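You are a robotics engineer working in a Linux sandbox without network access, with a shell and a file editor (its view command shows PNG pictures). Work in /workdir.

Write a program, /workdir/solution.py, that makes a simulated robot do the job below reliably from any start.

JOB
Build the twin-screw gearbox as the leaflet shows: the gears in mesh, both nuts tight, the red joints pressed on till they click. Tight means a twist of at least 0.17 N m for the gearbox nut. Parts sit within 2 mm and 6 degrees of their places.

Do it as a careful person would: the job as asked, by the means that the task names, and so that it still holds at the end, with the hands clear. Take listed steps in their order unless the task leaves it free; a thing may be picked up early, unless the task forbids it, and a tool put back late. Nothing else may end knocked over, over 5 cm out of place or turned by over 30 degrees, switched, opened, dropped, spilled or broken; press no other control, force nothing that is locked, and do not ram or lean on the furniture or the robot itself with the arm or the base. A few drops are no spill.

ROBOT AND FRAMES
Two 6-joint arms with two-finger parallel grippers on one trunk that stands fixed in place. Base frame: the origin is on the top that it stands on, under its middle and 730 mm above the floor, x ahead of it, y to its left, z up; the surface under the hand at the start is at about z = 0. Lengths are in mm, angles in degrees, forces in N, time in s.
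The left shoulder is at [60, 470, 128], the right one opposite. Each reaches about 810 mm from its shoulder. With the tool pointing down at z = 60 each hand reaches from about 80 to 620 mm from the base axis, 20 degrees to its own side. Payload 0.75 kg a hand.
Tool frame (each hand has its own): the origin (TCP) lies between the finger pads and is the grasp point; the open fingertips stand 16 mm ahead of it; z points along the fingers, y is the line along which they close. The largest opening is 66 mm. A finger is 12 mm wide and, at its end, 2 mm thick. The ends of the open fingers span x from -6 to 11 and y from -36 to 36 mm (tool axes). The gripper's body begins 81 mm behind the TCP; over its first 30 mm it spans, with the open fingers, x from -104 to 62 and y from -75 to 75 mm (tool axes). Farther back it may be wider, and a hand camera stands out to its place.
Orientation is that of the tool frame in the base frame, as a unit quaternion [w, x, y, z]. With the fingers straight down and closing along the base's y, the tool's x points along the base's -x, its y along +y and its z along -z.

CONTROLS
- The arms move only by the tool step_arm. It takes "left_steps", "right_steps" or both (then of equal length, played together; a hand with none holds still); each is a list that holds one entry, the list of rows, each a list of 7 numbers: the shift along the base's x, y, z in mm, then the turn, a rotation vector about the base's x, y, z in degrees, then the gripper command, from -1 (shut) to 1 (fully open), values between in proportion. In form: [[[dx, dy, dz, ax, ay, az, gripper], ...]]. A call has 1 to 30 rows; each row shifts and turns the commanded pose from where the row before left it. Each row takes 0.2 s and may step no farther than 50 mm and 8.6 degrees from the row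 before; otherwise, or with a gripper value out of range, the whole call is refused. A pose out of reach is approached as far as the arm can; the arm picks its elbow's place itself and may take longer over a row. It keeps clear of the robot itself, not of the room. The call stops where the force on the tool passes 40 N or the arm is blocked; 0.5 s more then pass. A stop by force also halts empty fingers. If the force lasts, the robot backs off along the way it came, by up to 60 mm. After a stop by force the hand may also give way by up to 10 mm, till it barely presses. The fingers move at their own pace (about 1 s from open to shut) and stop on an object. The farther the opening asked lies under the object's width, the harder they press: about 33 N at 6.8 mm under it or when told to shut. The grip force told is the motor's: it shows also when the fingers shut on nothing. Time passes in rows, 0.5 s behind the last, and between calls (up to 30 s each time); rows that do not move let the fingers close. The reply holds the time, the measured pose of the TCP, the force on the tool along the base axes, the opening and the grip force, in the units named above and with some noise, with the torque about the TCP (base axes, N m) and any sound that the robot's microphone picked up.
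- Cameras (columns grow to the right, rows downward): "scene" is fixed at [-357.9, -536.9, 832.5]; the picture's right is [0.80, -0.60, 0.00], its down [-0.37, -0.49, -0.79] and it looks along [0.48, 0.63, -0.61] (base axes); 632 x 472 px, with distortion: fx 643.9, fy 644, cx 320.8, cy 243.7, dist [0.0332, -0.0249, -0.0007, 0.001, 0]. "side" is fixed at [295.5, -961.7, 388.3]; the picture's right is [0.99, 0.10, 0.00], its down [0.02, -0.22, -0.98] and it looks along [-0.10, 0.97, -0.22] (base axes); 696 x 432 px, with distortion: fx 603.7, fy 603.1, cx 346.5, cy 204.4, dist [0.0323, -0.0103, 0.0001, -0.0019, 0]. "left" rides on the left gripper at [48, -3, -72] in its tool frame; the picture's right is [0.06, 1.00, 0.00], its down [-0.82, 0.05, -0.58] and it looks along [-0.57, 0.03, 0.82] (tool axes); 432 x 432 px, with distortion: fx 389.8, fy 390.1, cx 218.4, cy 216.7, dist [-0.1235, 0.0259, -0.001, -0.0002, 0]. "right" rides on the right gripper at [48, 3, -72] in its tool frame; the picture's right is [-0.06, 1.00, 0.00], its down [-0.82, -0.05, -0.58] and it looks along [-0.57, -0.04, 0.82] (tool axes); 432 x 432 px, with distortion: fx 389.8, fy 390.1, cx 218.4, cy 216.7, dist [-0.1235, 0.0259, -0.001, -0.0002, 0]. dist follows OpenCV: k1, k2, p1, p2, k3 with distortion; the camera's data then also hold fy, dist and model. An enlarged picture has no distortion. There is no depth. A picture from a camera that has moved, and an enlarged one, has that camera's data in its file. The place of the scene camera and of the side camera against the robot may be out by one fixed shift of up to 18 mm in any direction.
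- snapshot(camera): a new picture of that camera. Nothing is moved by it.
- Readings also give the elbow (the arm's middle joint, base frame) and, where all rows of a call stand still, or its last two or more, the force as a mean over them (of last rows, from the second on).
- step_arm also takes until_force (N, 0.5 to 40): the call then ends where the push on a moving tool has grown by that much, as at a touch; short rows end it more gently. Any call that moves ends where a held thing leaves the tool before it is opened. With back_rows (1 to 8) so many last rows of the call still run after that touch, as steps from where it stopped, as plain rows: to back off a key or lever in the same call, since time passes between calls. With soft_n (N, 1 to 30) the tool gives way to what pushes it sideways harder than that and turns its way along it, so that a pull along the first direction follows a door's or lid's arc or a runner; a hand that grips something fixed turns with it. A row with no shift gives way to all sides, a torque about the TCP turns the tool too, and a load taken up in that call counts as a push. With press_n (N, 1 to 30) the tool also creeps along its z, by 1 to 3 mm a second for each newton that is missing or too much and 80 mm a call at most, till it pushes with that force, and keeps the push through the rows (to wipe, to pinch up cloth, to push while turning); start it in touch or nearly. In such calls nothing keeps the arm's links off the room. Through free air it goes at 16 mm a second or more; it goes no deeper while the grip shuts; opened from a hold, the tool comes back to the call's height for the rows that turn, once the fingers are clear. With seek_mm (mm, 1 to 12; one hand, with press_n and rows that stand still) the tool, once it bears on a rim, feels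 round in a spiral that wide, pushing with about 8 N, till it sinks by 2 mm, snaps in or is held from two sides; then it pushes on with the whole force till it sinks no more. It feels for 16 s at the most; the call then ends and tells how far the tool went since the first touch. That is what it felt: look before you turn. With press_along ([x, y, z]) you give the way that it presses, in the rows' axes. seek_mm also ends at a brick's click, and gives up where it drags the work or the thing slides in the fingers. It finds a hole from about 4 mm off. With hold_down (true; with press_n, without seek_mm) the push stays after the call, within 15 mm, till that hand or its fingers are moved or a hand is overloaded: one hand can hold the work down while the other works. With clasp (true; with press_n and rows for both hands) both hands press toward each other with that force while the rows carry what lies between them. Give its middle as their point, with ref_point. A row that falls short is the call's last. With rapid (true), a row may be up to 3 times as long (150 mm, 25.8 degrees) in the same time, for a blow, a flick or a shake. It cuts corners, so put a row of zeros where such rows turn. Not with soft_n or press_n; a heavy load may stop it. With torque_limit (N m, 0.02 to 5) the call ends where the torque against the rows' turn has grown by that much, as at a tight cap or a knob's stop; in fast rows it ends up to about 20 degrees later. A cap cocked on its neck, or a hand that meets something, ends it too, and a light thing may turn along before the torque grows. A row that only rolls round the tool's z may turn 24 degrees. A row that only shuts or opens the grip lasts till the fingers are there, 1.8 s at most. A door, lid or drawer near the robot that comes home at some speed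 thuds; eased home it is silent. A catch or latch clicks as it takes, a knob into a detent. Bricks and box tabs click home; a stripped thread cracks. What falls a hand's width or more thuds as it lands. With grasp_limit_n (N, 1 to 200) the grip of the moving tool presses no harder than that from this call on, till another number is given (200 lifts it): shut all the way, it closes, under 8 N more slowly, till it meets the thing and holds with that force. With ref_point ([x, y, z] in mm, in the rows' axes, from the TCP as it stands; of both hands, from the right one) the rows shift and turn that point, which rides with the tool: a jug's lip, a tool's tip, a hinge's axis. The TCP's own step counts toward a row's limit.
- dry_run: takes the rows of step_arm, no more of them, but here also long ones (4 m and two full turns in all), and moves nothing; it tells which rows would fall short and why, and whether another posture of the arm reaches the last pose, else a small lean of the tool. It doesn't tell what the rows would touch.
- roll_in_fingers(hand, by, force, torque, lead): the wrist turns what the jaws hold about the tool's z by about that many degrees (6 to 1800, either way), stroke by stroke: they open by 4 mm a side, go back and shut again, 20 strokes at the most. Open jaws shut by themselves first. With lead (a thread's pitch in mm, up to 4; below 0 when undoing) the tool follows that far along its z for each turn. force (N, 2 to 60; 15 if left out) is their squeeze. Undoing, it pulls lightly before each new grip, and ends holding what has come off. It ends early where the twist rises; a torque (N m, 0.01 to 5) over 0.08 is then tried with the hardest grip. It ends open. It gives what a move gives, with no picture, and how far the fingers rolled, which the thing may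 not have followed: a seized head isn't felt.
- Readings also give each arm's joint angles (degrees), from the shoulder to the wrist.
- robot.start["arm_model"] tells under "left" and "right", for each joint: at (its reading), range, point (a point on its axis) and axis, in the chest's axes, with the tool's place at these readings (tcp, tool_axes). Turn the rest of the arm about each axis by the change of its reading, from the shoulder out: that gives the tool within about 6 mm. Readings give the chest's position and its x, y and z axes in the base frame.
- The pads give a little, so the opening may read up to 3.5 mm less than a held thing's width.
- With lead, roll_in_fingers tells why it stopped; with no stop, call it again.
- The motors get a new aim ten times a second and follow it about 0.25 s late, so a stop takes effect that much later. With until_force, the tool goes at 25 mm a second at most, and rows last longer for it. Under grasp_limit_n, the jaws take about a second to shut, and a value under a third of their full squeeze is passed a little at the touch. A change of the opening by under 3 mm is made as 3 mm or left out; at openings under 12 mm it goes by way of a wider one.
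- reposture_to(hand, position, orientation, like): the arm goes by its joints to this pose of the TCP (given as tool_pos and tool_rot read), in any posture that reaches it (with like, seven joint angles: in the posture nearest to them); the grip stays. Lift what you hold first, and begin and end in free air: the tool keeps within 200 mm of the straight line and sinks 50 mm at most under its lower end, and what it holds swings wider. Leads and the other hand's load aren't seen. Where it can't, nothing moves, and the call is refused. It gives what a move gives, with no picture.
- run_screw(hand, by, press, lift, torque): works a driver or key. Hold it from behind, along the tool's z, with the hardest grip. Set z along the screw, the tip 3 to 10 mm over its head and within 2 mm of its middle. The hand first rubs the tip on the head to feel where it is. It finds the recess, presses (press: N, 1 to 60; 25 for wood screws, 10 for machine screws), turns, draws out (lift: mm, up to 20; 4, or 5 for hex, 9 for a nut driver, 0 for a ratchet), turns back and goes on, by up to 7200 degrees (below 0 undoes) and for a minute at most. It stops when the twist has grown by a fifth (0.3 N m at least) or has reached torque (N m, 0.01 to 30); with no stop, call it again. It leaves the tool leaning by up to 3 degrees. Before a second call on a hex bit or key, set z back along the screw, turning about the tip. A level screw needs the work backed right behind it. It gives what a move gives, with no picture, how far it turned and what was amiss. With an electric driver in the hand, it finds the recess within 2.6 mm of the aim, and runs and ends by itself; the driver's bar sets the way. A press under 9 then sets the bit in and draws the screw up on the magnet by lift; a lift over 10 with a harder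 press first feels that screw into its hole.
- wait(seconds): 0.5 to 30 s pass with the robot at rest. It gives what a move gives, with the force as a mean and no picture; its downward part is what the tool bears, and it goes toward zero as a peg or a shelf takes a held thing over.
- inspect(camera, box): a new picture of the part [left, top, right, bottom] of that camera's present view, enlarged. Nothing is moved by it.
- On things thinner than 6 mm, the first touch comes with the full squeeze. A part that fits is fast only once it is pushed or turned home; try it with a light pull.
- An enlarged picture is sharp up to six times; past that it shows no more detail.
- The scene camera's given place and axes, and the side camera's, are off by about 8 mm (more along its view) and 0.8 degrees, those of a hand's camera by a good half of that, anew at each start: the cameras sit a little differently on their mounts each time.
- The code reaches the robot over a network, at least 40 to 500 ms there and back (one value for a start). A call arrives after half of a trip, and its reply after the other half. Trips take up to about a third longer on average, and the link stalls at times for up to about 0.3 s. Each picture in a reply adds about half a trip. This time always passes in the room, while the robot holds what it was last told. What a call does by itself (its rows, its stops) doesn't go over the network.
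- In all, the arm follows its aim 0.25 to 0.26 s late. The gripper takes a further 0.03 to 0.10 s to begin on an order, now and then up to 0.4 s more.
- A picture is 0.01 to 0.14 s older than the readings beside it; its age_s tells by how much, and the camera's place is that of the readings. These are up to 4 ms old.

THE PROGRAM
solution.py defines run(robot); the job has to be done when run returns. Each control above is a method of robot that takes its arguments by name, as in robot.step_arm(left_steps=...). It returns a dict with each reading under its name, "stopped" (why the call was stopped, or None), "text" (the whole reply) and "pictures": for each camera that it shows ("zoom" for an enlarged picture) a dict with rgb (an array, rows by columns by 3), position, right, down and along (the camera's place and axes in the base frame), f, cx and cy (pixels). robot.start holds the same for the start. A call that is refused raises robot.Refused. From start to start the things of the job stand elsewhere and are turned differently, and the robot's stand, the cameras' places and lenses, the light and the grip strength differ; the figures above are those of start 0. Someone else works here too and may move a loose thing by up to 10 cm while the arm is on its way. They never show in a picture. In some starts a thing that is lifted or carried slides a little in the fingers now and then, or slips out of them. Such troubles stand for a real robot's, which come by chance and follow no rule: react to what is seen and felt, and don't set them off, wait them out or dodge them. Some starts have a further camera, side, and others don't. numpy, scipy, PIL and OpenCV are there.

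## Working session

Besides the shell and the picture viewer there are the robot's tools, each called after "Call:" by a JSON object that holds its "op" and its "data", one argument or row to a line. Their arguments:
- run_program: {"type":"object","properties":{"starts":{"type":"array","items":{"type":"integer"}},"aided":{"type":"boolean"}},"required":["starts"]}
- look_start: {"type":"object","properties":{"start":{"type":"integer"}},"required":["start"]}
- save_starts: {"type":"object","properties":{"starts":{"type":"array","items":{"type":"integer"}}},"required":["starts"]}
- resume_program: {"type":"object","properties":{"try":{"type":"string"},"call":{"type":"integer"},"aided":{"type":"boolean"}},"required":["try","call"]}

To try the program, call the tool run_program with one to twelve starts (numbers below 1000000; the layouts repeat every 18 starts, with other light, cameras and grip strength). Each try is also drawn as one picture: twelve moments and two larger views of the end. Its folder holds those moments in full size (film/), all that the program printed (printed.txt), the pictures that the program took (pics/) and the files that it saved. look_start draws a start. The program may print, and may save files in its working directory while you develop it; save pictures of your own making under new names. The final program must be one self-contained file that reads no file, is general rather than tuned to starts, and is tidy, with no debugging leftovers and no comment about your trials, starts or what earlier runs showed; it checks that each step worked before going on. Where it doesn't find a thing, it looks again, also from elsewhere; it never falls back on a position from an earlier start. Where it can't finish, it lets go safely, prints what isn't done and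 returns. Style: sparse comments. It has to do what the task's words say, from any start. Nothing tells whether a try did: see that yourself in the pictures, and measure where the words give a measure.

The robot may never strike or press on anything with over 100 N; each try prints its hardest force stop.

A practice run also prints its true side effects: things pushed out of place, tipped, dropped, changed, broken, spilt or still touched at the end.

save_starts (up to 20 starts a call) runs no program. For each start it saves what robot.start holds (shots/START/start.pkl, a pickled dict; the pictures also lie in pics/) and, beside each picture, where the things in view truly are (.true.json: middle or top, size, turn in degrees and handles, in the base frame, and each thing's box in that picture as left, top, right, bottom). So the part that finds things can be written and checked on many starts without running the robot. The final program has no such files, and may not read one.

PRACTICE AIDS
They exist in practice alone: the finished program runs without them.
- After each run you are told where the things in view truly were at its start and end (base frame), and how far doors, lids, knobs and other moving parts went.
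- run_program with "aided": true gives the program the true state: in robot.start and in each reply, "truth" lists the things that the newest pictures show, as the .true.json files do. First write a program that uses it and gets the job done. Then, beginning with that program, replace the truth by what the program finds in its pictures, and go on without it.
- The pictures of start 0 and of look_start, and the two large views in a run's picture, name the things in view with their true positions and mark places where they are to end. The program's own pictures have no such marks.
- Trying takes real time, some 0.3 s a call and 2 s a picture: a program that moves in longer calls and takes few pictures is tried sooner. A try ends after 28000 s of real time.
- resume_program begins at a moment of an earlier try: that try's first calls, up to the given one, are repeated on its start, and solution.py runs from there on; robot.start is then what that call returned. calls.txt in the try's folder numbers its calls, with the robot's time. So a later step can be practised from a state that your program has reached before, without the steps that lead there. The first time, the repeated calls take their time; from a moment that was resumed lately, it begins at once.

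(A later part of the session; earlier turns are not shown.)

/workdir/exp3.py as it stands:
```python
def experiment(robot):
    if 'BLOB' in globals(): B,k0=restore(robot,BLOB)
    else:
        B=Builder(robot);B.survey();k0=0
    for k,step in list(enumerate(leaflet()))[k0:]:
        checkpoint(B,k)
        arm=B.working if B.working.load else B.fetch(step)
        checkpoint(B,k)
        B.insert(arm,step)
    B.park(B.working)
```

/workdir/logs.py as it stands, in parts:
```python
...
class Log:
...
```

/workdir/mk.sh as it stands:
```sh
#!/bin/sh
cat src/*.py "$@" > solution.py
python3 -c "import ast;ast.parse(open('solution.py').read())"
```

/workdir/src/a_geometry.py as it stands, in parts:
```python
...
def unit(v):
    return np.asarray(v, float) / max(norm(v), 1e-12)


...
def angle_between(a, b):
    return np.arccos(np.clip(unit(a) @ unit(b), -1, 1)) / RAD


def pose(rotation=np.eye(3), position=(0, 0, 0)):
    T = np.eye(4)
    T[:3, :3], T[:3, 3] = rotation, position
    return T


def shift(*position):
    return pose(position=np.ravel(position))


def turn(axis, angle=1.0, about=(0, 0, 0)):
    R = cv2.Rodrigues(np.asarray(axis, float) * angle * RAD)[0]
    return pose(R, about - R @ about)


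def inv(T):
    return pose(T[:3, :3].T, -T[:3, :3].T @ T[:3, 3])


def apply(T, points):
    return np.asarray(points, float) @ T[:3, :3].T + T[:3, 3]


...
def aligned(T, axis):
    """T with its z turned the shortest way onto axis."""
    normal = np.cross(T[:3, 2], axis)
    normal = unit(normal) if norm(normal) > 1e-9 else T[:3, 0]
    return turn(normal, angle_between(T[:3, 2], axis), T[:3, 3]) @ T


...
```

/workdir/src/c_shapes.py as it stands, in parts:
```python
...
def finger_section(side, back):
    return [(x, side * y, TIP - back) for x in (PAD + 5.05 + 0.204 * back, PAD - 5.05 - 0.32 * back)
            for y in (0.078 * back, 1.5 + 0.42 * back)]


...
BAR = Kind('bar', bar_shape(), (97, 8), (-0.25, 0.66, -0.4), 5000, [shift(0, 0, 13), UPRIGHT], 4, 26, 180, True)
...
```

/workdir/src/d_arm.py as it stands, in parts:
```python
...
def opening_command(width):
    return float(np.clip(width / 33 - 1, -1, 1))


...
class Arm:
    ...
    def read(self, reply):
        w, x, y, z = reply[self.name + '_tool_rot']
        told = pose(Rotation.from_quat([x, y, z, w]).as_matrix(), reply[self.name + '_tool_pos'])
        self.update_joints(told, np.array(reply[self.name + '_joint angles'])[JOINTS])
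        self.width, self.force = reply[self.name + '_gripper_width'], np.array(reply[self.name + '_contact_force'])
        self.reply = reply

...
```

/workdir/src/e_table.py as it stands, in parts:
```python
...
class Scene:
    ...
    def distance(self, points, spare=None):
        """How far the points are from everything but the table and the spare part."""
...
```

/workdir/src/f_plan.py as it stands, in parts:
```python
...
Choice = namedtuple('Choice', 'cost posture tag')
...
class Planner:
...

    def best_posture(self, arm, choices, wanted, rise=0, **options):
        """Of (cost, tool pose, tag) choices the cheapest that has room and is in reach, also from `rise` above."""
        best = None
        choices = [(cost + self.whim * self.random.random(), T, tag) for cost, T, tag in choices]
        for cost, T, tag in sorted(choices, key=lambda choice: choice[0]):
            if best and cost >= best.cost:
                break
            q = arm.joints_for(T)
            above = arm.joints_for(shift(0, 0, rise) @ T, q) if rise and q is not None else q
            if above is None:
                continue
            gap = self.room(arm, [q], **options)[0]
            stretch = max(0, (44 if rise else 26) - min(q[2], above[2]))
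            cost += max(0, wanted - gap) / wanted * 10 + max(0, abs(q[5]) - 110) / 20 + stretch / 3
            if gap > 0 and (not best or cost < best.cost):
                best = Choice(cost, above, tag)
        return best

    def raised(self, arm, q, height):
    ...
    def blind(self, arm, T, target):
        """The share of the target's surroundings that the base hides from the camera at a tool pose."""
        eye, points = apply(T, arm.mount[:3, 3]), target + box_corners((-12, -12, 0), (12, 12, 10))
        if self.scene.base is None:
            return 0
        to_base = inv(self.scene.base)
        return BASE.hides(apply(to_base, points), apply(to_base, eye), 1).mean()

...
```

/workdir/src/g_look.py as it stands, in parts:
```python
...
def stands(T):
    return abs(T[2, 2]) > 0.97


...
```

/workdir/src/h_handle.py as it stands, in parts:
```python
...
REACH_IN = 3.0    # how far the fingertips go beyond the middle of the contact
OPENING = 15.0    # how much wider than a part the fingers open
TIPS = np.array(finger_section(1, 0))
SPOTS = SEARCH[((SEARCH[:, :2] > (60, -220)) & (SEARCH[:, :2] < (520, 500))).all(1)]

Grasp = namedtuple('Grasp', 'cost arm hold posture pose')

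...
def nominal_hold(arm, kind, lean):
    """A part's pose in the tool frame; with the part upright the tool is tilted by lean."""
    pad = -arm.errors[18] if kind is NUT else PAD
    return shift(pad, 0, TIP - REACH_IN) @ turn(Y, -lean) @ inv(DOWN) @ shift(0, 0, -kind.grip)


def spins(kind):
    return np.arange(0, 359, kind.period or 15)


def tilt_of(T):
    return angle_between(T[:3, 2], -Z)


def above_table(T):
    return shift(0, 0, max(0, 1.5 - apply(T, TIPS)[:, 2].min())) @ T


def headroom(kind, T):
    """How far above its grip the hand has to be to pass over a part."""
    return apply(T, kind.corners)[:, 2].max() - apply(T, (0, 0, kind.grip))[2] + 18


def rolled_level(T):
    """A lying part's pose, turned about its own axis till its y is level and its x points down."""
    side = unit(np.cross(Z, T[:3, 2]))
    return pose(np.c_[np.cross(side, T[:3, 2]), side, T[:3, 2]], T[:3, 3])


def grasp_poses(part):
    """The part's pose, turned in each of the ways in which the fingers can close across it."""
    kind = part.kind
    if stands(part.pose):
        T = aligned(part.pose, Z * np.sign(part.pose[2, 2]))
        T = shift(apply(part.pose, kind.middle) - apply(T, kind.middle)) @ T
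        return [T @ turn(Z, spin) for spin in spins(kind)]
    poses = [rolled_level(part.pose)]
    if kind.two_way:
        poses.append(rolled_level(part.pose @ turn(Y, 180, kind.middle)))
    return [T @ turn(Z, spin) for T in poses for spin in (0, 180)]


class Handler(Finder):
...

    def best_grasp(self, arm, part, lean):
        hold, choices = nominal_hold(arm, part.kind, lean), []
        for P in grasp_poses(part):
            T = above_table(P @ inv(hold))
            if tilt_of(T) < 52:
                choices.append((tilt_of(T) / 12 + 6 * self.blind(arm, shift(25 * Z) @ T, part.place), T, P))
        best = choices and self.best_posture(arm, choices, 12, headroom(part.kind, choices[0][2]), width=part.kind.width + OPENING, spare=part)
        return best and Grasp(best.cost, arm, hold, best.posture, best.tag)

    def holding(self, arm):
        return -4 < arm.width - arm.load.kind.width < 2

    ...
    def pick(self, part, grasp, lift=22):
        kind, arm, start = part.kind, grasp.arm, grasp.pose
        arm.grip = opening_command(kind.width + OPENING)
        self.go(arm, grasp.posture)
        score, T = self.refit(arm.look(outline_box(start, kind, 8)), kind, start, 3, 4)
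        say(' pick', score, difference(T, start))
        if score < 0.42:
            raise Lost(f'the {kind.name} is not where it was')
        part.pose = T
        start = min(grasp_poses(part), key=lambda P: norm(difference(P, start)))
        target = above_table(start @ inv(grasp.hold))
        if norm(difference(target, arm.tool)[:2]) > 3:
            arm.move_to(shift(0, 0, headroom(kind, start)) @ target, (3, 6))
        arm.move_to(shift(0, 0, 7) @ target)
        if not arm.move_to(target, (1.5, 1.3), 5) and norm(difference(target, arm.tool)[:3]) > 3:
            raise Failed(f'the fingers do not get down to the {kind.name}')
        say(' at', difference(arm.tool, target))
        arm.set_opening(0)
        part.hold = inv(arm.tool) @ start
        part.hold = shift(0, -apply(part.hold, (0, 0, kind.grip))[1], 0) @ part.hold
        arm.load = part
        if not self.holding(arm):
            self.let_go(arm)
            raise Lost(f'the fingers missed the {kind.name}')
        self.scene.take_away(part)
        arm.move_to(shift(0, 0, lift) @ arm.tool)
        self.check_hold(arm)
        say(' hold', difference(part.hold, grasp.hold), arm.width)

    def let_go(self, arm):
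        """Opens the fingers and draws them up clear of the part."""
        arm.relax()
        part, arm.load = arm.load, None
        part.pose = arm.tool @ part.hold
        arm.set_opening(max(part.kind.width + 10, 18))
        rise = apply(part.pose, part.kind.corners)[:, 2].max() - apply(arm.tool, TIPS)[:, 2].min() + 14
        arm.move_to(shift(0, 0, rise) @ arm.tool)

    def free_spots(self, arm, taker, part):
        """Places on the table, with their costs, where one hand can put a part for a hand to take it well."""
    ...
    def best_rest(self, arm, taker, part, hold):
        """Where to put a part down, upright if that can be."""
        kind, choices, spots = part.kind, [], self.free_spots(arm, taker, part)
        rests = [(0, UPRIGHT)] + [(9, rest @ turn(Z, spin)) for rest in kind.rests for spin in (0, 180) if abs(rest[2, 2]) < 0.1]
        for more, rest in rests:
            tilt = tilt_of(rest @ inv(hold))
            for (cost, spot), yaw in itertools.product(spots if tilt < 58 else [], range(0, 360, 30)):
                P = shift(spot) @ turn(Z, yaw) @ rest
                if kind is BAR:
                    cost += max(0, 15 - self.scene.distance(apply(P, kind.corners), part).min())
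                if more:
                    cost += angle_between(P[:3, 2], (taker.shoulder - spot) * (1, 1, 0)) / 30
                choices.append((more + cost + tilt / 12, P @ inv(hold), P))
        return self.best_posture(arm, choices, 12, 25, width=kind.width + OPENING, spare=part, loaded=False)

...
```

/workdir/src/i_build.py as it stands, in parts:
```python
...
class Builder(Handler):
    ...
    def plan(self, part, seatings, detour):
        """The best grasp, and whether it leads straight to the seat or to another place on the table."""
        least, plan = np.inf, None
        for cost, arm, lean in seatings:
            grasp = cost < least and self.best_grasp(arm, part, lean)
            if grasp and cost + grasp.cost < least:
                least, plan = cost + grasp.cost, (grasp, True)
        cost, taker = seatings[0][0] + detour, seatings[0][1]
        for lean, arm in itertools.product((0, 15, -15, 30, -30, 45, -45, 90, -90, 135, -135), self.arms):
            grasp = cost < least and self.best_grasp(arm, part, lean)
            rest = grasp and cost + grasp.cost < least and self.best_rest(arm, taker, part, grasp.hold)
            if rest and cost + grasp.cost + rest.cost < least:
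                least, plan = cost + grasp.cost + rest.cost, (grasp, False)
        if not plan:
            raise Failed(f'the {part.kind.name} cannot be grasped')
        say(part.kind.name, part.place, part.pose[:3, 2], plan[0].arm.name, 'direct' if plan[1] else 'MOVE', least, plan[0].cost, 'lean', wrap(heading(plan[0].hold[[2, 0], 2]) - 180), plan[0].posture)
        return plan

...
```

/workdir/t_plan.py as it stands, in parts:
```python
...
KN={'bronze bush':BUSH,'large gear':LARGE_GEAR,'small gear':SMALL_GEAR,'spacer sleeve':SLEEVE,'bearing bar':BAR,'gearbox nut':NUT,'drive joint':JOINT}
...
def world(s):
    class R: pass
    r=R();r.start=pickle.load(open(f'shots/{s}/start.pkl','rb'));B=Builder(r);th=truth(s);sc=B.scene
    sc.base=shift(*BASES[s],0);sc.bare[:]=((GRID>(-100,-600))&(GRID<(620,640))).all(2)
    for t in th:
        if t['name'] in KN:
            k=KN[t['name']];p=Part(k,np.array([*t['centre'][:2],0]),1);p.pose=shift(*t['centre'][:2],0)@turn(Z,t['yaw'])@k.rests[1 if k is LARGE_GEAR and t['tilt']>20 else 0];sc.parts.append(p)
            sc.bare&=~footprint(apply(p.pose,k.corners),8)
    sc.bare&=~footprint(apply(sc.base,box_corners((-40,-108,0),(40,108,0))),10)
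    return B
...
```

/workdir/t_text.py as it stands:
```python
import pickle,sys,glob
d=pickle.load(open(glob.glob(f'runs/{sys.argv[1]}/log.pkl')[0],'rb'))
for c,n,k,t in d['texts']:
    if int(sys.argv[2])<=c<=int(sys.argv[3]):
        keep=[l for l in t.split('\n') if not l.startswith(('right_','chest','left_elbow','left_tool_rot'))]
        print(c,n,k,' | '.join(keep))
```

```bash
cd /workdir && python3 - <<'E'
import re
p='src/f_plan.py';s=open(p).read()
s=s.replace('''    def best_posture(self, arm, choices, wanted, rise=0, **options):
        """Of (cost, tool pose, tag) choices the cheapest that has room and is in reach, also from `rise` above."""''','''    def best_posture(self, arm, choices, wanted, rise=0, then=lambda tag: 0, **options):
        """Of (cost, tool pose, tag) choices the cheapest that has room and is in reach, also from `rise` above.

        `then` gives the cost of what has to follow a choice.
        """''')
s=s.replace('''            if gap > 0 and (not best or cost < best.cost):
                best = Choice(cost, above, tag)
        return best
''','''            if gap > 0 and cost < best.cost:
                best = min(best, Choice(cost + then(tag), above, tag), key=lambda choice: choice.cost)
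        return best if best.cost < np.inf else None
''')
s=s.replace('''        best = None
        choices = [(cost + self.whim''','''        best = Choice(np.inf, None, None)
        choices = [(cost + self.whim''')
s=s.replace("            if best and cost >= best.cost:\n","            if cost >= best.cost:\n")
open(p,'w').write(s)

p='src/h_handle.py';s=open(p).read()
s=s.replace('''OPENING = 15.0    # how much wider than a part the fingers open
TIPS = np.array(finger_section(1, 0))
''','''OPENING, NARROW = 15.0, 9.0    # how much wider than a part the fingers open
''')
s=s.replace("'cost arm hold posture pose'","'cost arm hold posture pose width'")
s=s.replace('''def above_table(T):
    return shift(0, 0, max(0, 1.5 - apply(T, TIPS)[:, 2].min())) @ T
''','''def tip_height(T, width):
    return min(apply(T @ shift(0, side * width / 2, 0), finger_section(side, 0))[:, 2].min() for side in (-1, 1))


def above_table(T, width):
    return shift(0, 0, max(0, 1.5 - tip_height(T, width))) @ T
''')
s=s.replace('''def grasp_poses(part):
    """The part's pose, turned in each of the ways in which the fingers can close across it."""
    kind = part.kind
    if stands(part.pose):
        T = aligned(part.pose, Z * np.sign(part.pose[2, 2]))
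        T = shift(apply(part.pose, kind.middle) - apply(T, kind.middle)) @ T
        return [T @ turn(Z, spin) for spin in spins(kind)]
    poses = [rolled_level(part.pose)]
    if kind.two_way:
        poses.append(rolled_level(part.pose @ turn(Y, 180, kind.middle)))
    return [T @ turn(Z, spin) for T in poses for spin in (0, 180)]
''','''def grasp_poses(kind, rest):
    """A resting part's pose, turned in each of the ways in which the fingers can close across it."""
    if stands(rest):
        T = aligned(rest, Z * np.sign(rest[2, 2]))
        T = shift(apply(rest, kind.middle) - apply(T, kind.middle)) @ T
        return [T @ turn(Z, spin) for spin in spins(kind)]
    poses = [rolled_level(rest)]
    if kind.two_way:
        poses.append(rolled_level(rest @ turn(Y, 180, kind.middle)))
    return [T @ turn(Z, spin + roll) for T in poses for spin in (0, 180) for roll in (0, -14, 14, -28, 28)]
''')
a=s.index('    def best_grasp');b=s.index('    def holding')
s=s[:a]+'''    def best_grasp(self, arm, part, lean, rest=None):
        kind, rest, grasps = part.kind, part.pose if rest is None else rest, []
        hold, place = nominal_hold(arm, kind, lean), apply(rest, kind.middle) * (1, 1, 0)
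        poses = [P for P in grasp_poses(kind, rest) if tilt_of(P @ inv(hold)) < 52]
        for more, width in ((0, kind.width + OPENING), (3, kind.width + NARROW)):
            if poses and not any(grasp.cost < 7 for grasp in grasps):
                tools = [above_table(P @ inv(hold), width) for P in poses]
                costs = [more + tilt_of(T) / 12 + 6 * abs(T[2, 1]) + 6 * self.blind(arm, shift(25 * Z) @ T, place) for T in tools]
                best = self.best_posture(arm, zip(costs, tools, poses), 12, headroom(kind, poses[0]), width=width, spare=part)
                if best:
                    grasps.append(Grasp(best.cost, arm, hold, best.posture, best.tag, width))
        return min(grasps, key=lambda grasp: grasp.cost, default=None)

'''+s[b:]
s=s.replace("arm.grip = opening_command(kind.width + OPENING)","arm.grip = opening_command(grasp.width)")
s=s.replace("min(grasp_poses(part), key","min(grasp_poses(kind, T), key")
s=s.replace("target = above_table(start @ inv(grasp.hold))","target = above_table(start @ inv(grasp.hold), grasp.width)")
s=s.replace("apply(arm.tool, TIPS)[:, 2].min() + 14","tip_height(arm.tool, arm.width) + 14")
s=s.replace('''        kind, choices, spots = part.kind, [], self.free_spots(arm, taker, part)
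''','''        def regrasp(rest):
            grasps = [] if stands(rest) else [self.best_grasp(taker, part, lean, rest) for lean in (45, -45)]
            return 0 if stands(rest) else min([max(0, grasp.cost - 5) for grasp in grasps if grasp], default=np.inf)

        kind, choices, spots = part.kind, [], self.free_spots(arm, taker, part)
''')
s=s.replace('''                if more:
                    cost += angle_between(P[:3, 2], (taker.shoulder - spot) * (1, 1, 0)) / 30
                choices.append((more + cost + tilt / 12, P @ inv(hold), P))
        return self.best_posture(arm, choices, 12, 25, width''','''                across = abs(P[:3, 2] @ unit((taker.shoulder - spot) * (1, 1, 0)))
                choices.append((more + cost + across + tilt / 12, P @ inv(hold), P))
        return self.best_posture(arm, choices, 12, 25, regrasp, width''')
s=s.replace('''            for (cost, spot), yaw in itertools.product(spots if tilt < 58 else [], range(0, 360, 30)):
                P = shift(spot) @ turn(Z, yaw) @ rest
                if kind is BAR:
                    cost += max(0, 15 - self.scene.distance(apply(P, kind.corners), part).min())
''','''            for (cost, spot), yaw in itertools.product(spots if tilt < 58 else [], range(0, 360, 30)):
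                P = shift(spot) @ turn(Z, yaw) @ rest
                if kind is BAR:
                    cost += max(0, 15 - self.scene.distance(apply(P, kind.corners), part).min())
''')
open(p,'w').write(s)
p='src/i_build.py';s=open(p).read()
s=s.replace("itertools.product((0, 15, -15, 30, -30, 45, -45, 90, -90, 135, -135), self.arms)","itertools.product(sorted(range(-135, 136, 15), key=abs), self.arms)")
open(p,'w').write(s)
p='t_plan.py';s=open(p).read()
s=s.replace("    for t in th:\n        if t['name'] in KN","    if s==16: sc.walls[1,1]=700\n    for t in th:\n        if t['name'] in KN")
open(p,'w').write(s)
E
export OMP_NUM_THREADS=1 OPENBLAS_NUM_THREADS=1; (timeout 550 python3 t_plan.py 0 2 4 6 8 10 12 14 16 > /tmp/p1.txt 2>&1 & timeout 550 python3 t_plan.py 1 3 5 7 9 11 13 15 17 > /tmp/p2.txt 2>&1; wait); cat /tmp/p1.txt /tmp/p2.txt | sed 's/ [a-z][a-z]:(-\?[01])//g'
```

```text
0 (290, 110) 29s bu:(3) la:L-20(4) bu:(7) bu:R+0(7)>(-1) jo:L+45(16) jo:R+45(13)
2 (240, 110) 76s bu:R+10(7) bu:L+10(7) jo:L+90(21)>L+45(11) jo:L+90(23)>L+45(12)
4 (340, 60) 84s sm:L+10(2) sl:L-10(4) nu:R+0(0) bu:R+10(6) bu:R+0(8)>(-1) jo:L+90(23)>L+45(11) jo:R-45(16)
6 (340, 60) 87s la:(2) sl:L-10(4) ba:L+10(3) nu:R+0(0) bu:R+10(6) bu:R+0(6)>(-1) jo:L-45(21) jo:R+90(23)>L-45(12)
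8 (240, 110) 50s la:L+10(5) bu:R+10(7) jo:L-90(22)>L-45(11) jo:R+45(13)
10 (340, 60) 68s la:(4) sl:L-10(4) nu:R+0(0) bu:R+0(7)>(-1) jo:L+45(17) jo:L-45(18)
12 (340, 60) 60s la:R+0(6)>(-1) sl:R+10(3) nu:R+0(0) nu:R+0(7)>(-1) bu:L+15(9)>(-1) jo:L+45(21) jo:R-90(22)>L+45(11)
14 (340, 60) 42s sl:L-10(4) ba:R+20(7) nu:R+0(2) nu:(4) bu:R+0(6)>(-1) jo:L+105(25)>L+45(11) jo:L-45(11)
16 (340, 260) 39s la:L-10(2) ba:L-10(2) jo:L-105(23)>L+45(11) jo:L-45(19)
1 (290, 110) 24s sm:L-10(2) nu:R+0(7)>(-1) bu:(4) bu:R+0(7)>(-1) jo:L-45(12) jo:R-45(12)
3 (240, 60) 97s nu:R+0(11)>(-1) bu:R+0(0) bu:R+0(12)>(-1) jo:L-45(21) jo:R-45(20)
5 (340, 60) 23s la:L-20(4) sl:L-10(4) nu:R+0(0) nu:R+0(7)>(-1) bu:(6) bu:R+0(6)>(-1) jo:L-45(12) jo:L-45(11)
7 (340, 60) 41s sl:L-10(4) ba:L+10(3) nu:L-15(10)>R+0(0) bu:R+0(7)>(-1) jo:L-90(22)>L+45(11) jo:R+90(23)>L-45(12)
9 (340, 60) 22s sm:(2) sl:L-10(4) nu:R+0(0) nu:(6) bu:R+0(6)>(-1) jo:L+75(26)>L+45(11) jo:L-45(11)
11 (340, 60) 22s sl:L-10(4) nu:R+0(0) bu:R+0(7)>(-1) jo:L+45(20) jo:L+75(32)>L-45(11)
13 (340, 110) 20s nu:R+0(7)>(-1) bu:R+0(6)>(-1) jo:L+90(22)>L+45(11) jo:L-45(12)
15 (340, 60) 48s la:L-10(2) sl:L-10(4) nu:R+0(0) nu:R+15(10)>(-1) bu:(3) jo:R-45(14) jo:L+45(17)
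17 (340, 60) 17s sl:R+10(3) nu:R+0(0) nu:(4) bu:R+15(10)>(-1) jo:R+45(15) jo:R-45(12)
```

```bash
cd /workdir && ./mk.sh exp3.py dbg.py
```

```text
(no output)
```

Call:
{"op": "run_program", "data": {
  "starts": [0,1,10]
}}

```text
start 0: the program ran to its end; ended at 129 s after 53 calls; force stops 0; side effects: none; picture: runs/019_start0/film.png
truly, at the start (base frame, mm): bronze bush middle [151.0, 178.0, 8.0], turned -98.0 degrees; bronze bush middle [178.0, 369.0, 8.0], turned -99.0 degrees; bronze bush middle [403.0, -59.0, 8.0], turned 109.0 degrees; bronze bush middle [341.0, 140.0, 8.0], turned 62.0 degrees; large gear middle [7.0, 318.0, 32.0], turned 69.0 degrees; small gear middle [224.0, 231.0, 6.0], turned 165.0 degrees; spacer sleeve middle [70.0, 117.0, 14.0], turned -158.0 degrees; large gear middle [396.0, 375.0, 32.0], turned -164.0 degrees; small gear middle [174.0, 299.0, 6.0], turned -115.0 degrees; spacer sleeve middle [367.0, 233.0, 14.0], turned -91.0 degrees; bearing bar middle [434.0, 206.0, 17.0], turned -99.0 degrees; gearbox nut middle [191.0, 6.0, 7.0], turned -36.0 degrees; drive joint middle [211.0, 142.0, 8.0], turned -110.0 degrees; gearbox nut middle [381.0, 62.0, 7.0], turned -121.0 degrees; drive joint middle [151.0, -124.0, 8.0], turned -24.0 degrees; pump nut middle [270.0, -295.0, 96.0], turned -90.0 degrees
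truly, at the end (base frame, mm): bronze bush middle [151.0, 178.0, 8.0], turned -98.0 degrees; bronze bush middle [178.0, 369.0, 8.0], turned -99.0 degrees; bronze bush middle [403.0, -59.0, 8.0], turned 109.0 degrees; bronze bush middle [341.0, 140.0, 8.0], turned 62.0 degrees; large gear middle [7.0, 318.0, 32.0], turned 69.0 degrees; small gear middle [224.0, 231.0, 6.0], turned 165.0 degrees; spacer sleeve middle [70.0, 117.0, 14.0], turned -158.0 degrees; large gear middle [396.0, 375.0, 32.0], turned -164.0 degrees; small gear middle [174.0, 299.0, 6.0], turned -115.0 degrees; spacer sleeve middle [367.0, 233.0, 14.0], turned -91.0 degrees; bearing bar middle [434.0, 206.0, 17.0], turned -99.0 degrees; gearbox nut middle [191.0, 6.0, 7.0], turned -36.0 degrees; drive joint middle [211.0, 142.0, 8.0], turned -110.0 degrees; gearbox nut middle [381.0, 62.0, 7.0], turned -121.0 degrees; drive joint middle [151.0, -124.0, 8.0], turned -24.0 degrees; gear holder middle [290.0, 335.0, 10.0], turned -90.0 degrees
[50] bush [193.39 361.1    0.  ] [-0. -0.  1.] left direct 5.61 6.31 lean 0.0 [ 38.5  -23.8  151.04  -2.98  57.24  37.84]
[52]  pick 0.83 [ 0.12  0.59  0.09  0.25  0.08 -0.  ]
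Traceback (most recent call last):
  File "solution.py", line 1736, in run
    try: _main(robot)
         ~~~~~^^^^^^^
  File "solution.py", line 1669, in experiment
    arm=B.working if B.working.load else B.fetch(step)
                                         ~~~~~~~^^^^^^
  File "solution.py", line 1647, in fetch
    self.pick(part, grasp)
    ~~~~~~~~~^^^^^^^^^^^^^
  File "solution.py", line 1348, in pick
    arm.move_to(shift(0, 0, 7) @ target)
    ~~~~~~~~~~~^^^^^^^^^^^^^^^^^^^^^^^^^
  File "solution.py", line 711, in move_to
    self.follow(self.line_to(T))
    ~~~~~~~~~~~^^^^^^^^^^^^^^^^^
  File "solution.py", line 687, in follow
    raise Failed(f'the {self.name} arm was stopped: {stopped}')
<run_path>.Failed: the left arm was stopped: out of reach
calls 53 clock 128.9 cpu 12

start 1: the program ran to its end; ended at 195 s after 87 calls; force stops 0; side effects: none; picture: runs/019_start1/film.png
truly, at the start (base frame, mm): bronze bush middle [265.0, -80.0, 8.0], turned 167.0 degrees; bronze bush middle [249.0, -139.0, 8.0], turned 26.0 degrees; bronze bush middle [23.0, 254.0, 8.0], turned -171.0 degrees; bronze bush middle [221.0, -2.0, 8.0], turned -154.0 degrees; large gear middle [341.0, 453.0, 32.0], turned -178.0 degrees; small gear middle [371.0, 37.0, 6.0], turned -50.0 degrees; spacer sleeve middle [435.0, 454.0, 14.0], turned 56.0 degrees; large gear middle [395.0, 312.0, 32.0], turned 149.0 degrees; small gear middle [193.0, 456.0, 6.0], turned -70.0 degrees; spacer sleeve middle [360.0, 185.0, 14.0], turned -112.0 degrees; bearing bar middle [424.0, 156.0, 17.0], turned -84.0 degrees; gearbox nut middle [200.0, 218.0, 7.0], turned 161.0 degrees; drive joint middle [433.0, -41.0, 8.0], turned -109.0 degrees; gearbox nut middle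 [380.0, -33.0, 7.0], turned -172.0 degrees; drive joint middle [176.0, -6.0, 8.0], turned 141.0 degrees; pump nut middle [270.0, -205.0, 96.0], turned -90.0 degrees
truly, at the end (base frame, mm): bronze bush middle [265.0, -80.0, 8.0], turned 167.0 degrees; bronze bush middle [249.0, -139.0, 8.0], turned 26.0 degrees; bronze bush middle [23.0, 254.0, 8.0], turned -171.0 degrees; bronze bush middle [290.0, 68.0, 75.0], turned 70.0 degrees; large gear middle [341.0, 453.0, 32.0], turned -178.0 degrees; small gear middle [371.0, 37.0, 6.0], turned -50.0 degrees; spacer sleeve middle [435.0, 454.0, 14.0], turned 56.0 degrees; large gear middle [395.0, 312.0, 32.0], turned 149.0 degrees; small gear middle [193.0, 456.0, 6.0], turned -70.0 degrees; spacer sleeve middle [360.0, 185.0, 14.0], turned -112.0 degrees; bearing bar middle [424.0, 156.0, 17.0], turned -84.0 degrees; gearbox nut middle [200.0, 218.0, 7.0], turned 161.0 degrees; drive joint middle [433.0, -41.0, 8.0], turned -109.0 degrees; gearbox nut middle [380.0, -33.0, 7.0], turned -172.0 degrees; drive joint middle [176.0, -6.0, 8.0], turned 141.0 degrees; pump nut middle [270.0, -205.0, 96.0], turned -90.0 degrees
[50] bush [217.53  -5.69   0.  ] [ 0. -0.  1.] left direct -0.71 0.0 lean 0.0 [  71.61   34.17   74.69   -1.21   72.44 -109.39]
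[53]  pick 0.82 [-0.02 -0.52 -0.24 -0.06  0.08 -0.  ]
[55]  at [-0.37 -0.5   0.85  0.02  0.04  0.38]
[58]  hold [ 0.59  0.19  0.39 -0.22  0.2   0.28] 15.4
[58]  insert -0.66 [ 60.22  23.29  79.66  -1.92  78.11 103.6 ]
[62]   hold [ 0.01 -0.03  0.12  0.06  0.1  -0.  ]
[62]   base 0.85 228 [0.08 0.79 0.49 0.11 0.12 0.05]
[64]   hold [-0.   -0.07 -0.01  0.04 -0.03 -0.  ]
[64]   base 0.85 80 [ 0.01 -0.13 -0.19 -0.01  0.    0.02]
[68]   line [-0.28 -0.12  3.03 -0.02  0.07  0.04]
[69]   gate 7 [ 0.05  0.12  3.44 -0.31 -0.42 -0.03] [ 0.7 -1.2  2.1]
[70]   seat [ 0.17 -0.61  1.56 -0.35 -0.32 -0.07] [-2.7  3.1  1.9] 15.4
[71]   hold [0.   0.   0.01 0.   0.03 0.  ]
[71]   base 0.96 58 [-0.24  0.    0.01 -0.   -0.01  0.01]
[71]   seen [-0.08 -0.4   1.27 -0.37 -0.36 -0.06]
[75]   base 0.97 3 [-0.23  0.   -0.1  -0.    0.    0.  ]
[75]   placed 0.83 [-0.12 -0.08  0.33 -0.1  -0.04  0.  ]
[78] bush [260.85 -84.77   0.  ] [-0.  0.  1.] left direct 5.11 6.11 lean 0.0 [ 69.58  60.06  26.23  -1.66  95.01 113.66]
[80]  pick 0.83 [-0.27  0.69  0.11 -0.1   0.09  0.  ]
Traceback (most recent call last):
  File "solution.py", line 1736, in run
    try: _main(robot)
         ~~~~~^^^^^^^
  File "solution.py", line 1669, in experiment
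    arm=B.working if B.working.load else B.fetch(step)
                                         ~~~~~~~^^^^^^
  File "solution.py", line 1647, in fetch
    self.pick(part, grasp)
    ~~~~~~~~~^^^^^^^^^^^^^
  File "solution.py", line 1350, in pick
    raise Failed(f'the fingers do not get down to the {kind.name}')
<run_path>.Failed: the fingers do not get down to the bush
calls 87 clock 194.4 cpu 15

start 10: the program ran to its end; ended at 290 s after 162 calls; force stops 0; side effects: none; picture: runs/019_start10/film.png
truly, at the start (base frame, mm): bronze bush middle [420.0, -54.0, 8.0], turned 131.0 degrees; bronze bush middle [88.0, 174.0, 8.0], turned 174.0 degrees; bronze bush middle [242.0, -77.0, 8.0], turned 153.0 degrees; bronze bush middle [390.0, 188.0, 8.0], turned -51.0 degrees; large gear middle [313.0, 413.0, 32.0], turned 49.0 degrees; small gear middle [473.0, 335.0, 6.0], turned 13.0 degrees; spacer sleeve middle [444.0, 222.0, 14.0], turned -40.0 degrees; large gear middle [321.0, 191.0, 27.0], turned -156.0 degrees; small gear middle [429.0, 285.0, 6.0], turned 165.0 degrees; spacer sleeve middle [498.0, 231.0, 14.0], turned -22.0 degrees; bearing bar middle [462.0, 92.0, 17.0], turned -102.0 degrees; gearbox nut middle [177.0, 107.0, 7.0], turned -11.0 degrees; drive joint middle [415.0, -150.0, 8.0], turned 111.0 degrees; gearbox nut middle [147.0, -8.0, 7.0], turned -142.0 degrees; drive joint middle [236.0, 145.0, 8.0], turned 36.0 degrees; pump nut middle [320.0, -255.0, 96.0], turned -90.0 degrees
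truly, at the end (base frame, mm): bronze bush middle [420.0, -54.0, 8.0], turned 131.0 degrees; bronze bush middle [340.0, 102.0, 75.0], turned 69.0 degrees; bronze bush middle [242.0, -77.0, 8.0], turned 153.0 degrees; bronze bush middle [340.0, 18.0, 75.0], turned -23.0 degrees; large gear middle [340.0, 102.0, 100.0], turned -76.0 degrees; small gear middle [473.0, 335.0, 6.0], turned 13.0 degrees; spacer sleeve middle [444.0, 222.0, 14.0], turned -40.0 degrees; large gear middle [341.0, 18.0, 100.0], turned -45.0 degrees; small gear middle [404.0, 189.0, 6.0], turned -167.0 degrees; spacer sleeve middle [498.0, 231.0, 14.0], turned -22.0 degrees; bearing bar middle [462.0, 92.0, 17.0], turned -102.0 degrees; gearbox nut middle [177.0, 107.0, 7.0], turned -11.0 degrees; drive joint middle [415.0, -150.0, 8.0], turned 111.0 degrees; gearbox nut middle [147.0, -8.0, 7.0], turned -142.0 degrees; drive joint middle [236.0, 145.0, 8.0], turned 36.0 degrees; gear holder middle [340.0, 285.0, 10.0], turned -90.0 degrees
0.9  -0.09  0.82]
[125]   base 0.48 257 [-0.23  0.07  0.28  0.    0.04  0.04]
[127]   line [ 0.18 -0.3   2.98 -0.09 -0.04  0.22]
[128]   gate 14 [ 0.51 -0.34  9.89 -0.03 -0.15  0.15] [ 1.1 -2.6  3.2]
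[129]   seat [ 0.34 -0.14 -0.29  0.   -0.15  0.11] [-1.1 -4.5  6.5] 4.8
[130]   hold [ 0.34  0.42 -0.17 -0.13  0.42  0.78]
[130]   base 0.53 225 [-0.18  0.7  -0.32  0.03  0.13 -0.  ]
[130]   seen [ 0.13 -0.6   0.24  0.15  0.23 -0.58]
[134]   base 0.5 152 [ 0.02  0.25 -0.41  0.    0.09 -0.02]
[134]   placed 0.72 [ 0.08 -0.7   0.6  -0.2  -0.19 -0.48]
[137] large gear [310.56 412.98   0.  ] [-0. -0.  1.] left direct -1.0 0.0 lean 0.0 [ 12.81 -12.11 130.04  -1.56  61.6   51.63]
[139]  pick 0.75 [ 0.13  0.28  0.06  0.18 -0.06  0.17]
[141]  at [-0.01  0.57 -0.23  0.02 -0.04  0.36]
[144]  hold [ 0.82 -0.04 -0.64  0.16  0.04 -0.  ] 4.8
[144]  insert -0.97 [ 54.05  22.09  73.64  -2.01  83.76 -33.05]
[147]   hold [-0.06  0.1  -0.03 -0.12 -0.09 -0.01]
[147]   base 0.73 399 [ 0.12  0.24  0.21 -0.02  0.02 -0.01]
[147]   teeth large gear 0.62 [ 0.13 -0.08  0.1  -0.   -0.   -0.5 ]
[149]   hold [-0.01  0.01  0.03 -0.02  0.01  0.01]
[149]   base 0.63 202 [ 0.08 -0.18  0.11  0.01  0.01 -0.  ]
[149]   teeth large gear 0.0 [0. 0. 0. 0. 0. 0.]
[150]   line [ 0.32  0.66  2.28  0.26 -0.16 -0.42]
[151]   gate 14 [-0.48 -0.96  9.3  -0.07  0.14  0.03] [ 1.2 -0.9  3.8]
[152]   seat [ 0.62  0.16  0.21 -0.06  0.14  0.32] [ 1.  -2.3 11.2] 4.8
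[153]   hold [ 0.03  0.03  0.   -0.04  0.04  0.02]
[153]   base 0.85 192 [ 0.41  0.11 -0.22  0.01  0.03 -0.01]
[153]   teeth large gear 0.0 [0. 0. 0. 0. 0. 0.]
[153]   seen [ 0.25  0.06  0.39 -0.04  0.25  0.27]
[157]   base 0.81 352 [ 0.04  0.79 -0.01 -0.05 -0.1   0.03]
[157]   placed 0.73 [-0.34  0.27  0.2   0.13 -0.03  0.37]
[160] small gear [428.03 283.96   0.  ] [-0.01  0.    1.  ] left direct 0.38 0.0 lean 0.0 [ 27.4   19.73 100.28  -1.64  59.62  15.23]
[162]  pick 0.02 [-2.31  2.08 -0.56  0.02 -0.04 -1.06]
Traceback (most recent call last):
  File "solution.py", line 1736, in run
    try: _main(robot)
         ~~~~~^^^^^^^
  File "solution.py", line 1669, in experiment
    arm=B.working if B.working.load else B.fetch(step)
                                         ~~~~~~~^^^^^^
  File "solution.py", line 1647, in fetch
    self.pick(part, grasp)
    ~~~~~~~~~^^^^^^^^^^^^^
  File "solution.py", line 1342, in pick
    raise Lost(f'the {kind.name} is not where it was')
<run_path>.Lost: the small gear is not where it was
calls 162 clock 289.7 cpu 29
```

```bash
cd /workdir && python3 t_text.py 019_start0 51 53 | cut -c1-900; python3 t_text.py 019_start1 79 87 | cut -c1-600; python3 - <<'E'
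from logs import *
for r,lo in (('019_start0',50),('019_start1',79)):
    L=Log(r)
    for m in L.moves:
        if m['call']>=lo: print(m['call'],m['who'],'q0',m['q0'],'cmd',m['commands'][-1],'q',m['q'],m['force'])
E
```

```text
51 step_arm {} clock: 127.1 | left_tool_pos: [189.5, 379.8, 47.0] | left_contact_force: [3.5, -3.9, 0.3] | left_mean force: [3.19, -3.27, 0.36] | left_ft_torque: [0.21, 0.15, -0.02] | left_gripper_width: 32.0 | left_finger_force: 0.0 | left_joint angles: [37.7, -24.1, 0.0, 151.0, -2.7, 57.2, 36.9] | left joints allow a turn about the tool's z of: [210.0, -130.0]
52 inspect {'camera': 'left', 'box': [156, 55, 277, 176]} 3.47 times; it has an f, cx and cy of its own
53 step_arm {} clock: 128.9 | left_tool_pos: [189.1, 378.9, 36.2] | left_contact_force: [3.6, -1.6, 5.8] | left_ft_torque: [0.26, 0.31, -0.03] | left_gripper_width: 31.7 | left_finger_force: 0.1 | left_joint angles: [38.1, -21.6, 0.0, 151.9, -2.8, 54.4, 37.4] | left hand out of reach, approached as far as the arm can: row 2 (row 2: the arm would meet the robot's body; short by 4.0 mm and 0.0 degrees) | left joints allow a turn about the tool's z of: [60.0, 0.0]
79 step_arm {} clock: 181.2 | left_tool_pos: [272.6, -74.6, 42.7] | left_contact_force: [3.3, -8.5, 0.7] | left_mean force: [1.65, -4.69, 0.85] | left_ft_torque: [0.25, 0.08, 0.0] | left_gripper_width: 32.5 | left_finger_force: 0.1 | left_joint angles: [69.3, 60.6, 0.0, 25.8, -1.9, 95.1, 113.6] | left joints allow a turn about the tool's z of: [280.0, -60.0]
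80 inspect {'camera': 'left', 'box': [163, 21, 294, 152]} 3.14 times; it has an f, cx and cy of its own
81 step_arm {} clock: 183.6 | left_tool_pos: [266.4, -75.4, 43.8] | left_contact_force: [3.2, -8.5, -1.5] | left_mean force: [4.92, -12.54, -1.29] | left_ft_torque: [0.04, -0.06, -0.02] | left_gripper_width: 32.5 | left_finger_force: 0.1 | left_joint angles: [69.7, 59.9, 0.0, 27.0, -1.4, 94.8, 114.0] | left joints allow a turn about the tool's z of: [280.0, -60.0]
82 step_arm {} clock: 185.4 | left_tool_pos: [269.7, -73.2, 32.4] | left_contact_force: [6.8, -19.3, -0.7] | left_mean force: [6.55, -18.09, -0.57] | left_ft_torque: [0.19, 0.08, -0.01] | left_gripper_width: 32.5 | left_finger_force: 0.0 | left_joint angles: [69.4, 58.6, 0.0, 31.6, -1.4, 91.1, 113.2] | left joints allow a turn about the tool's z of: [280.0, -60.0]
83 step_arm {} clock: 187.2 | left_tool_pos: [269.6, -79.3, 32.4] | left_contact_force: [-4.7, 11.9, -0.3] | left_mean force: [-4.78, 12.62, 0.68] | left_ft_torque: [0.05, 0.1, 0.0] | left_gripper_width: 32.5 | left_finger_force: 0.1 | left_joint angles: [69.7, 59.4, 0.0, 30.1, -1.8, 90.7, 113.6] | left joints allow a turn about the tool's z of: [290.0, -60.0]
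84 step_arm {} clock: 189.0 | left_tool_pos: [268.0, -72.7, 17.4] | left_contact_force: [6.3, -18.8, -0.8] | left_mean force: [6.85, -18.22, -1.21] | left_ft_torque: [0.21, 0.07, -0.03] | left_gripper_width: 32.5 | left_finger_force: 0.0 | left_joint angles: [69.6, 59.2, 0.0, 33.4, -1.8, 89.3, 114.0] | left joints allow a turn about the tool's z of: [290.0, -60.0]
85 step_arm {} clock: 190.8 | left_tool_pos: [270.1, -78.4, 32.4] | left_contact_force: [-4.9, 14.5, -1.6] | left_mean force: [-4.97, 13.43, -0.56] | left_ft_torque: [-0.22, -0.07, -0.02] | left_gripper_width: 32.5 | left_finger_force: 0.1 | left_joint angles: [69.6, 60.4, 0.0, 28.0, -1.8, 92.4, 114.0] | left joints allow a turn about the tool's z of: [280.0, -60.0]
86 step_arm {} clock: 192.6 | left_tool_pos: [267.7, -74.4, 19.3] | left_contact_force: [-0.7, 1.4, -3.6] | left_mean force: [3.03, -8.82, -2.23] | left_ft_torque: [-0.23, -0.02, -0.01] | left_gripper_width: 32.5 | left_finger_force: 0.1 | left_joint angles: [69.6, 59.5, 0.0, 32.4, -1.5, 89.8, 113.3] | left joints allow a turn about the tool's z of: [280.0, -60.0]
87 step_arm {} clock: 194.4 | left_tool_pos: [270.1, -76.6, 31.6] | left_contact_force: [2.7, -6.8, -1.1] | left_mean force: [1.54, -5.18, -1.98] | left_ft_torque: [0.02, 0.01, 0.0] | left_gripper_width: 32.5 | left_finger_force: 0.0 | left_joint angles: [69.6, 59.5, 0.0, 30.0, -1.9, 91.3, 113.8] | left joints allow a turn about the tool's z of: [290.0, -60.0]
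51 follow<travel<go q0 [ 49.38 -22.89 133.47  -2.66  74.24 138.39] cmd [ 38.37 -24.52 151.04  -3.17  57.04  37.66] q [ 37.7  -24.07 150.99  -2.64  57.24  36.75] [ 3.5 -3.9  0.3]
53 follow<move_to<pick q0 [ 37.81 -24.12 151.03  -2.68  57.23  36.95] cmd [ 38.44 -20.88 152.58  -3.18  53.09  37.85] q [ 38.09 -21.64 151.87  -2.78  54.43  37.46] [ 3.6 -1.6  5.8]
79 follow<travel<go q0 [74.68 41.39 45.15 -1.5  94.11 43.61] cmd [ 69.45  59.28  25.27  -1.85  95.23 113.84] q [ 69.29  60.72  25.54  -1.87  95.38 113.51] [ 3.3 -8.5  0.7]
81 follow<move_to<pick q0 [ 69.34  60.42  26.12  -1.92  94.99 113.57] cmd [ 69.71  57.54  27.07  -1.49  94.33 113.85] q [ 69.73  59.99  26.75  -1.4   95.01 114.  ] [ 3.2 -8.5 -1.5]
82 follow<move_to<pick q0 [ 69.73  59.99  26.75  -1.4   95.01 114.  ] cmd [ 69.45  57.32  30.12  -1.85  91.5  113.49] q [ 69.32  58.53  31.79  -1.3   91.07 113.21] [  6.8 -19.3  -0.7]
83 follow<move_to<pick q0 [ 69.32  58.53  31.79  -1.3   91.07 113.21] cmd [ 69.71  58.6   30.54  -1.85  90.2  113.86] q [ 69.66  59.48  29.92  -1.67  90.87 113.54] [-4.7 11.9 -0.3]
84 follow<move_to<pick q0 [ 69.66  59.48  29.92  -1.67  90.87 113.54] cmd [ 69.45  57.36  31.38  -1.85  90.2  113.86] q [ 69.61  59.04  33.68  -1.74  89.16 113.92] [  6.3 -18.8  -0.8]
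85 follow<move_to<pick q0 [ 69.61  59.04  33.68  -1.74  89.16 113.92] cmd [ 69.45  58.6   30.54  -1.49  90.64 113.5 ] q [ 69.62  60.32  28.28  -1.77  92.25 113.93] [-4.9 14.5 -1.6]
86 follow<move_to<pick q0 [ 69.62  60.32  28.28  -1.77  92.25 113.93] cmd [ 69.45  57.36  31.38  -1.49  90.2  113.5 ] q [ 69.62  59.52  32.37  -1.52  89.86 113.29] [-0.7  1.4 -3.6]
87 follow<move_to<pick q0 [ 69.62  59.52  32.37  -1.52  89.86 113.29] cmd [ 69.45  57.36  30.54  -1.85  90.64 113.86] q [ 69.6   59.3   30.45  -1.88  91.11 113.73] [ 2.7 -6.8 -1.1]
```

```bash
cd /workdir && cat exp6.py; echo ------; cat t_body.py; echo -----; cat t_body2.py; ls runs/018_start0; head -c 1500 runs/018_start0/printed.txt
```

```text
def experiment(robot):
    arm=Arm(robot,'left');rng=np.random.default_rng(0)
    def slow(T,n,lead=0):
        q=solve_joints(arm.chain,T,arm.q);slowq(q,n,lead)
    def slowq(q,n,lead=0,dead=0.04):
        at=arm.q;play=(arm.command-arm.bearing(at)).clip(-DEAD_BAND,DEAD_BAND)
        up=np.where(abs(q-at)>dead,np.sign(q-at)*DEAD_BAND,play)
        c1=arm.bearing(at)+up;c2=arm.bearing(q)+up
        cs=list(np.linspace(arm.command,c1,lead+1)[1:])+list(np.linspace(c1 if lead else arm.command,c2,n+1)[1:])
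        arm.send(cs);arm.command=arm.bearing(arm.q)+up
    def wrist(T,n):
        A,ax,pt=arm.chain(arm.q);J=joint_twists(A,ax,pt)[:2][:,[3,4]]
        q=arm.q.copy();q[[3,4]]+=np.linalg.solve(J,difference(T,A)[:2]);slowq(q,n,2)
    def dither(T):
        q=solve_joints(arm.chain,T,arm.q);c=arm.command+q-arm.q if dither.on else arm.bearing(q)
        arm.send([c+DEAD_BAND*a for a in (1.5,-1.3,1.1,-.9,.7,-.5,.3,0)]);dither.on=True
    R={}
    for rep in range(5):
        P=shift(rng.uniform(240,340),rng.uniform(20,250),150)@tool_turn(rng.uniform(-100,40))
        for name in ('fast','slow','wrist','dither'):
            arm.follow([arm.joints_for(shift(rng.uniform(-60,60),rng.uniform(-60,60),70)@P)]);arm.follow([arm.joints_for(shift(0,0,16)@P)])
            E=[];dither.on=False
            for k,h in enumerate((8,4,1.5,1.5)):
                T=shift(0,0,h)@P
                if name=='fast': arm.move_to(T)
                elif name=='dither': dither(T)
                elif name=='wrist' and k>1: wrist(T,4)
                else: slow(T,8,3)
                E.append(difference(arm.tool,T)[:3])
            R.setdefault(name,[]).append(E)
    for n,E in R.items():
        E=np.array(E);print(n,'lateral rms',np.sqrt((E[...,:2]**2).sum(2).mean(0)),'z rms',np.sqrt((E[...,2]**2).mean(0)))
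    arm.move_to(shift(0,0,100)@arm.tool)
------
from logs import *
import re
d=pickle.load(open('runs/014_start0/log.pkl','rb'))['dry']
class R: pass
r=R();r.start=pickle.load(open('shots/0/start.pkl','rb'));a=Arm(r,'left')
D=[]
from collections import Counter
C=Counter()
for mast,Ts,qs,t in d:
    m=re.search(r'\(row (\d+): ([^;]*); short by ([\d.]+) mm',t)
    C[(mast,m.group(2) if m else 'ok', bool(m and int(m.group(1))==1))]+=1
    if not m: D.append((mast,Ts,qs,None));continue
    k=int(m.group(1))
    if k>1 and 'body' in m.group(2): D.append((mast,Ts,qs,k-1))
for k in C: print(k,C[k])
pickle.dump(D,open('body.pkl','wb'))
for mast,Ts,qs,k in sorted([x for x in D if not x[0]],key=lambda x:(x[1][0][2,3],round(x[1][0][2,2],2))):
    T=Ts[k if k else -1];v=(T[:3,3]-(60,470,0))*(1,1,0)
    print('z %.0f'%T[2,3],'r %.0f'%norm(v),'dir %.0f'%heading(v),'toolz',T[:3,2]@unit(v).round(2),'yaw %.0f'%wrap(heading(T[:3,0])-heading(v)),k, qs[k if k else -1])
-----
from logs import *
from scipy.optimize import least_squares
D=pickle.load(open('body.pkl','rb'))
class R: pass
r=R();r.start=pickle.load(open('shots/0/start.pkl','rb'));a=Arm(r,'left');P=Planner(None)
def seg(p,a,b):
    t=np.clip((p-a)@(b-a)/((b-a)@(b-a)),0,1);return np.linalg.norm(p-a-t[:,None]*(b-a),axis=1)
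def drum(p,c,R,H):
    g=np.c_[np.hypot(*(p[:,:2]-c).T)-R,p[:,2]-H];return np.hypot(*g.clip(0).T)+g.max(1).clip(None,0)
for mast in (0,1):
    S=[]
    for m,Ts,qs,k in D:
        if m==mast and k and qs[k] is not None and qs[k-1] is not None:
            q=(qs[k]+qs[k-1])/2;s,T=P.spheres(a,q,66);S.append((s[1:],a.chain(q)[2],q,T))
    def parts(x,s,J):
        if mast: return np.array([drum(s[:,:3],(0,0),x[0],x[1]),seg(s[:,:3],np.array([x[2],0,60]),np.array([x[3],0,545]))-x[4]])-s[:,3]
        return np.array([drum(s[:,:3],(60,470),x[0],x[1]),seg(s[:,:3],J[1],J[2])-x[2]+1000*(s[:,3]==38)])-s[:,3]
    res=lambda x:np.array([parts(x,s,J).min() for s,J,_,_ in S])
    best=min((least_squares(res,np.array([60,70,0,-143,35] if mast else [90,120,40])+np.random.normal(size=5 if mast else 3)*12) for _ in range(10)),key=lambda o:o.cost)
    e=res(best.x);print(mast,len(S),best.x,'rms',e.std(),np.percentile(e,[0,5,50,95,100]))
    for i in np.argsort(-abs(e))[:10]:
        s,J,q,T=S[i];p=parts(best.x,s,J);print('  ',e[i].round(1),np.unravel_index(p.argmin(),p.shape),T[:3,3],q)
import json
rs=[]
for s in range(18):
    t=json.load(open(glob.glob(f'shots/{s}/pics/*scene.true.json')[0]))
    if s==0: print(str(t)[:500])
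calls.txt
film
film.png
log.pkl
pics
printed.txt
solution.py
fast lateral rms [1.07 1.12 1.03 1.01] z rms [1.   0.8  0.73 0.94]
slow lateral rms [1.42 0.55 1.24 1.55] z rms [1.97 1.47 1.69 1.64]
wrist lateral rms [1.32 1.1  1.85 0.64] z rms [1.18 1.53 2.11 2.12]
dither lateral rms [1.57 0.96 0.43 0.86] z rms [1.58 1.15 1.3  0.88]
calls 121 clock 325.8 cpu 2
```

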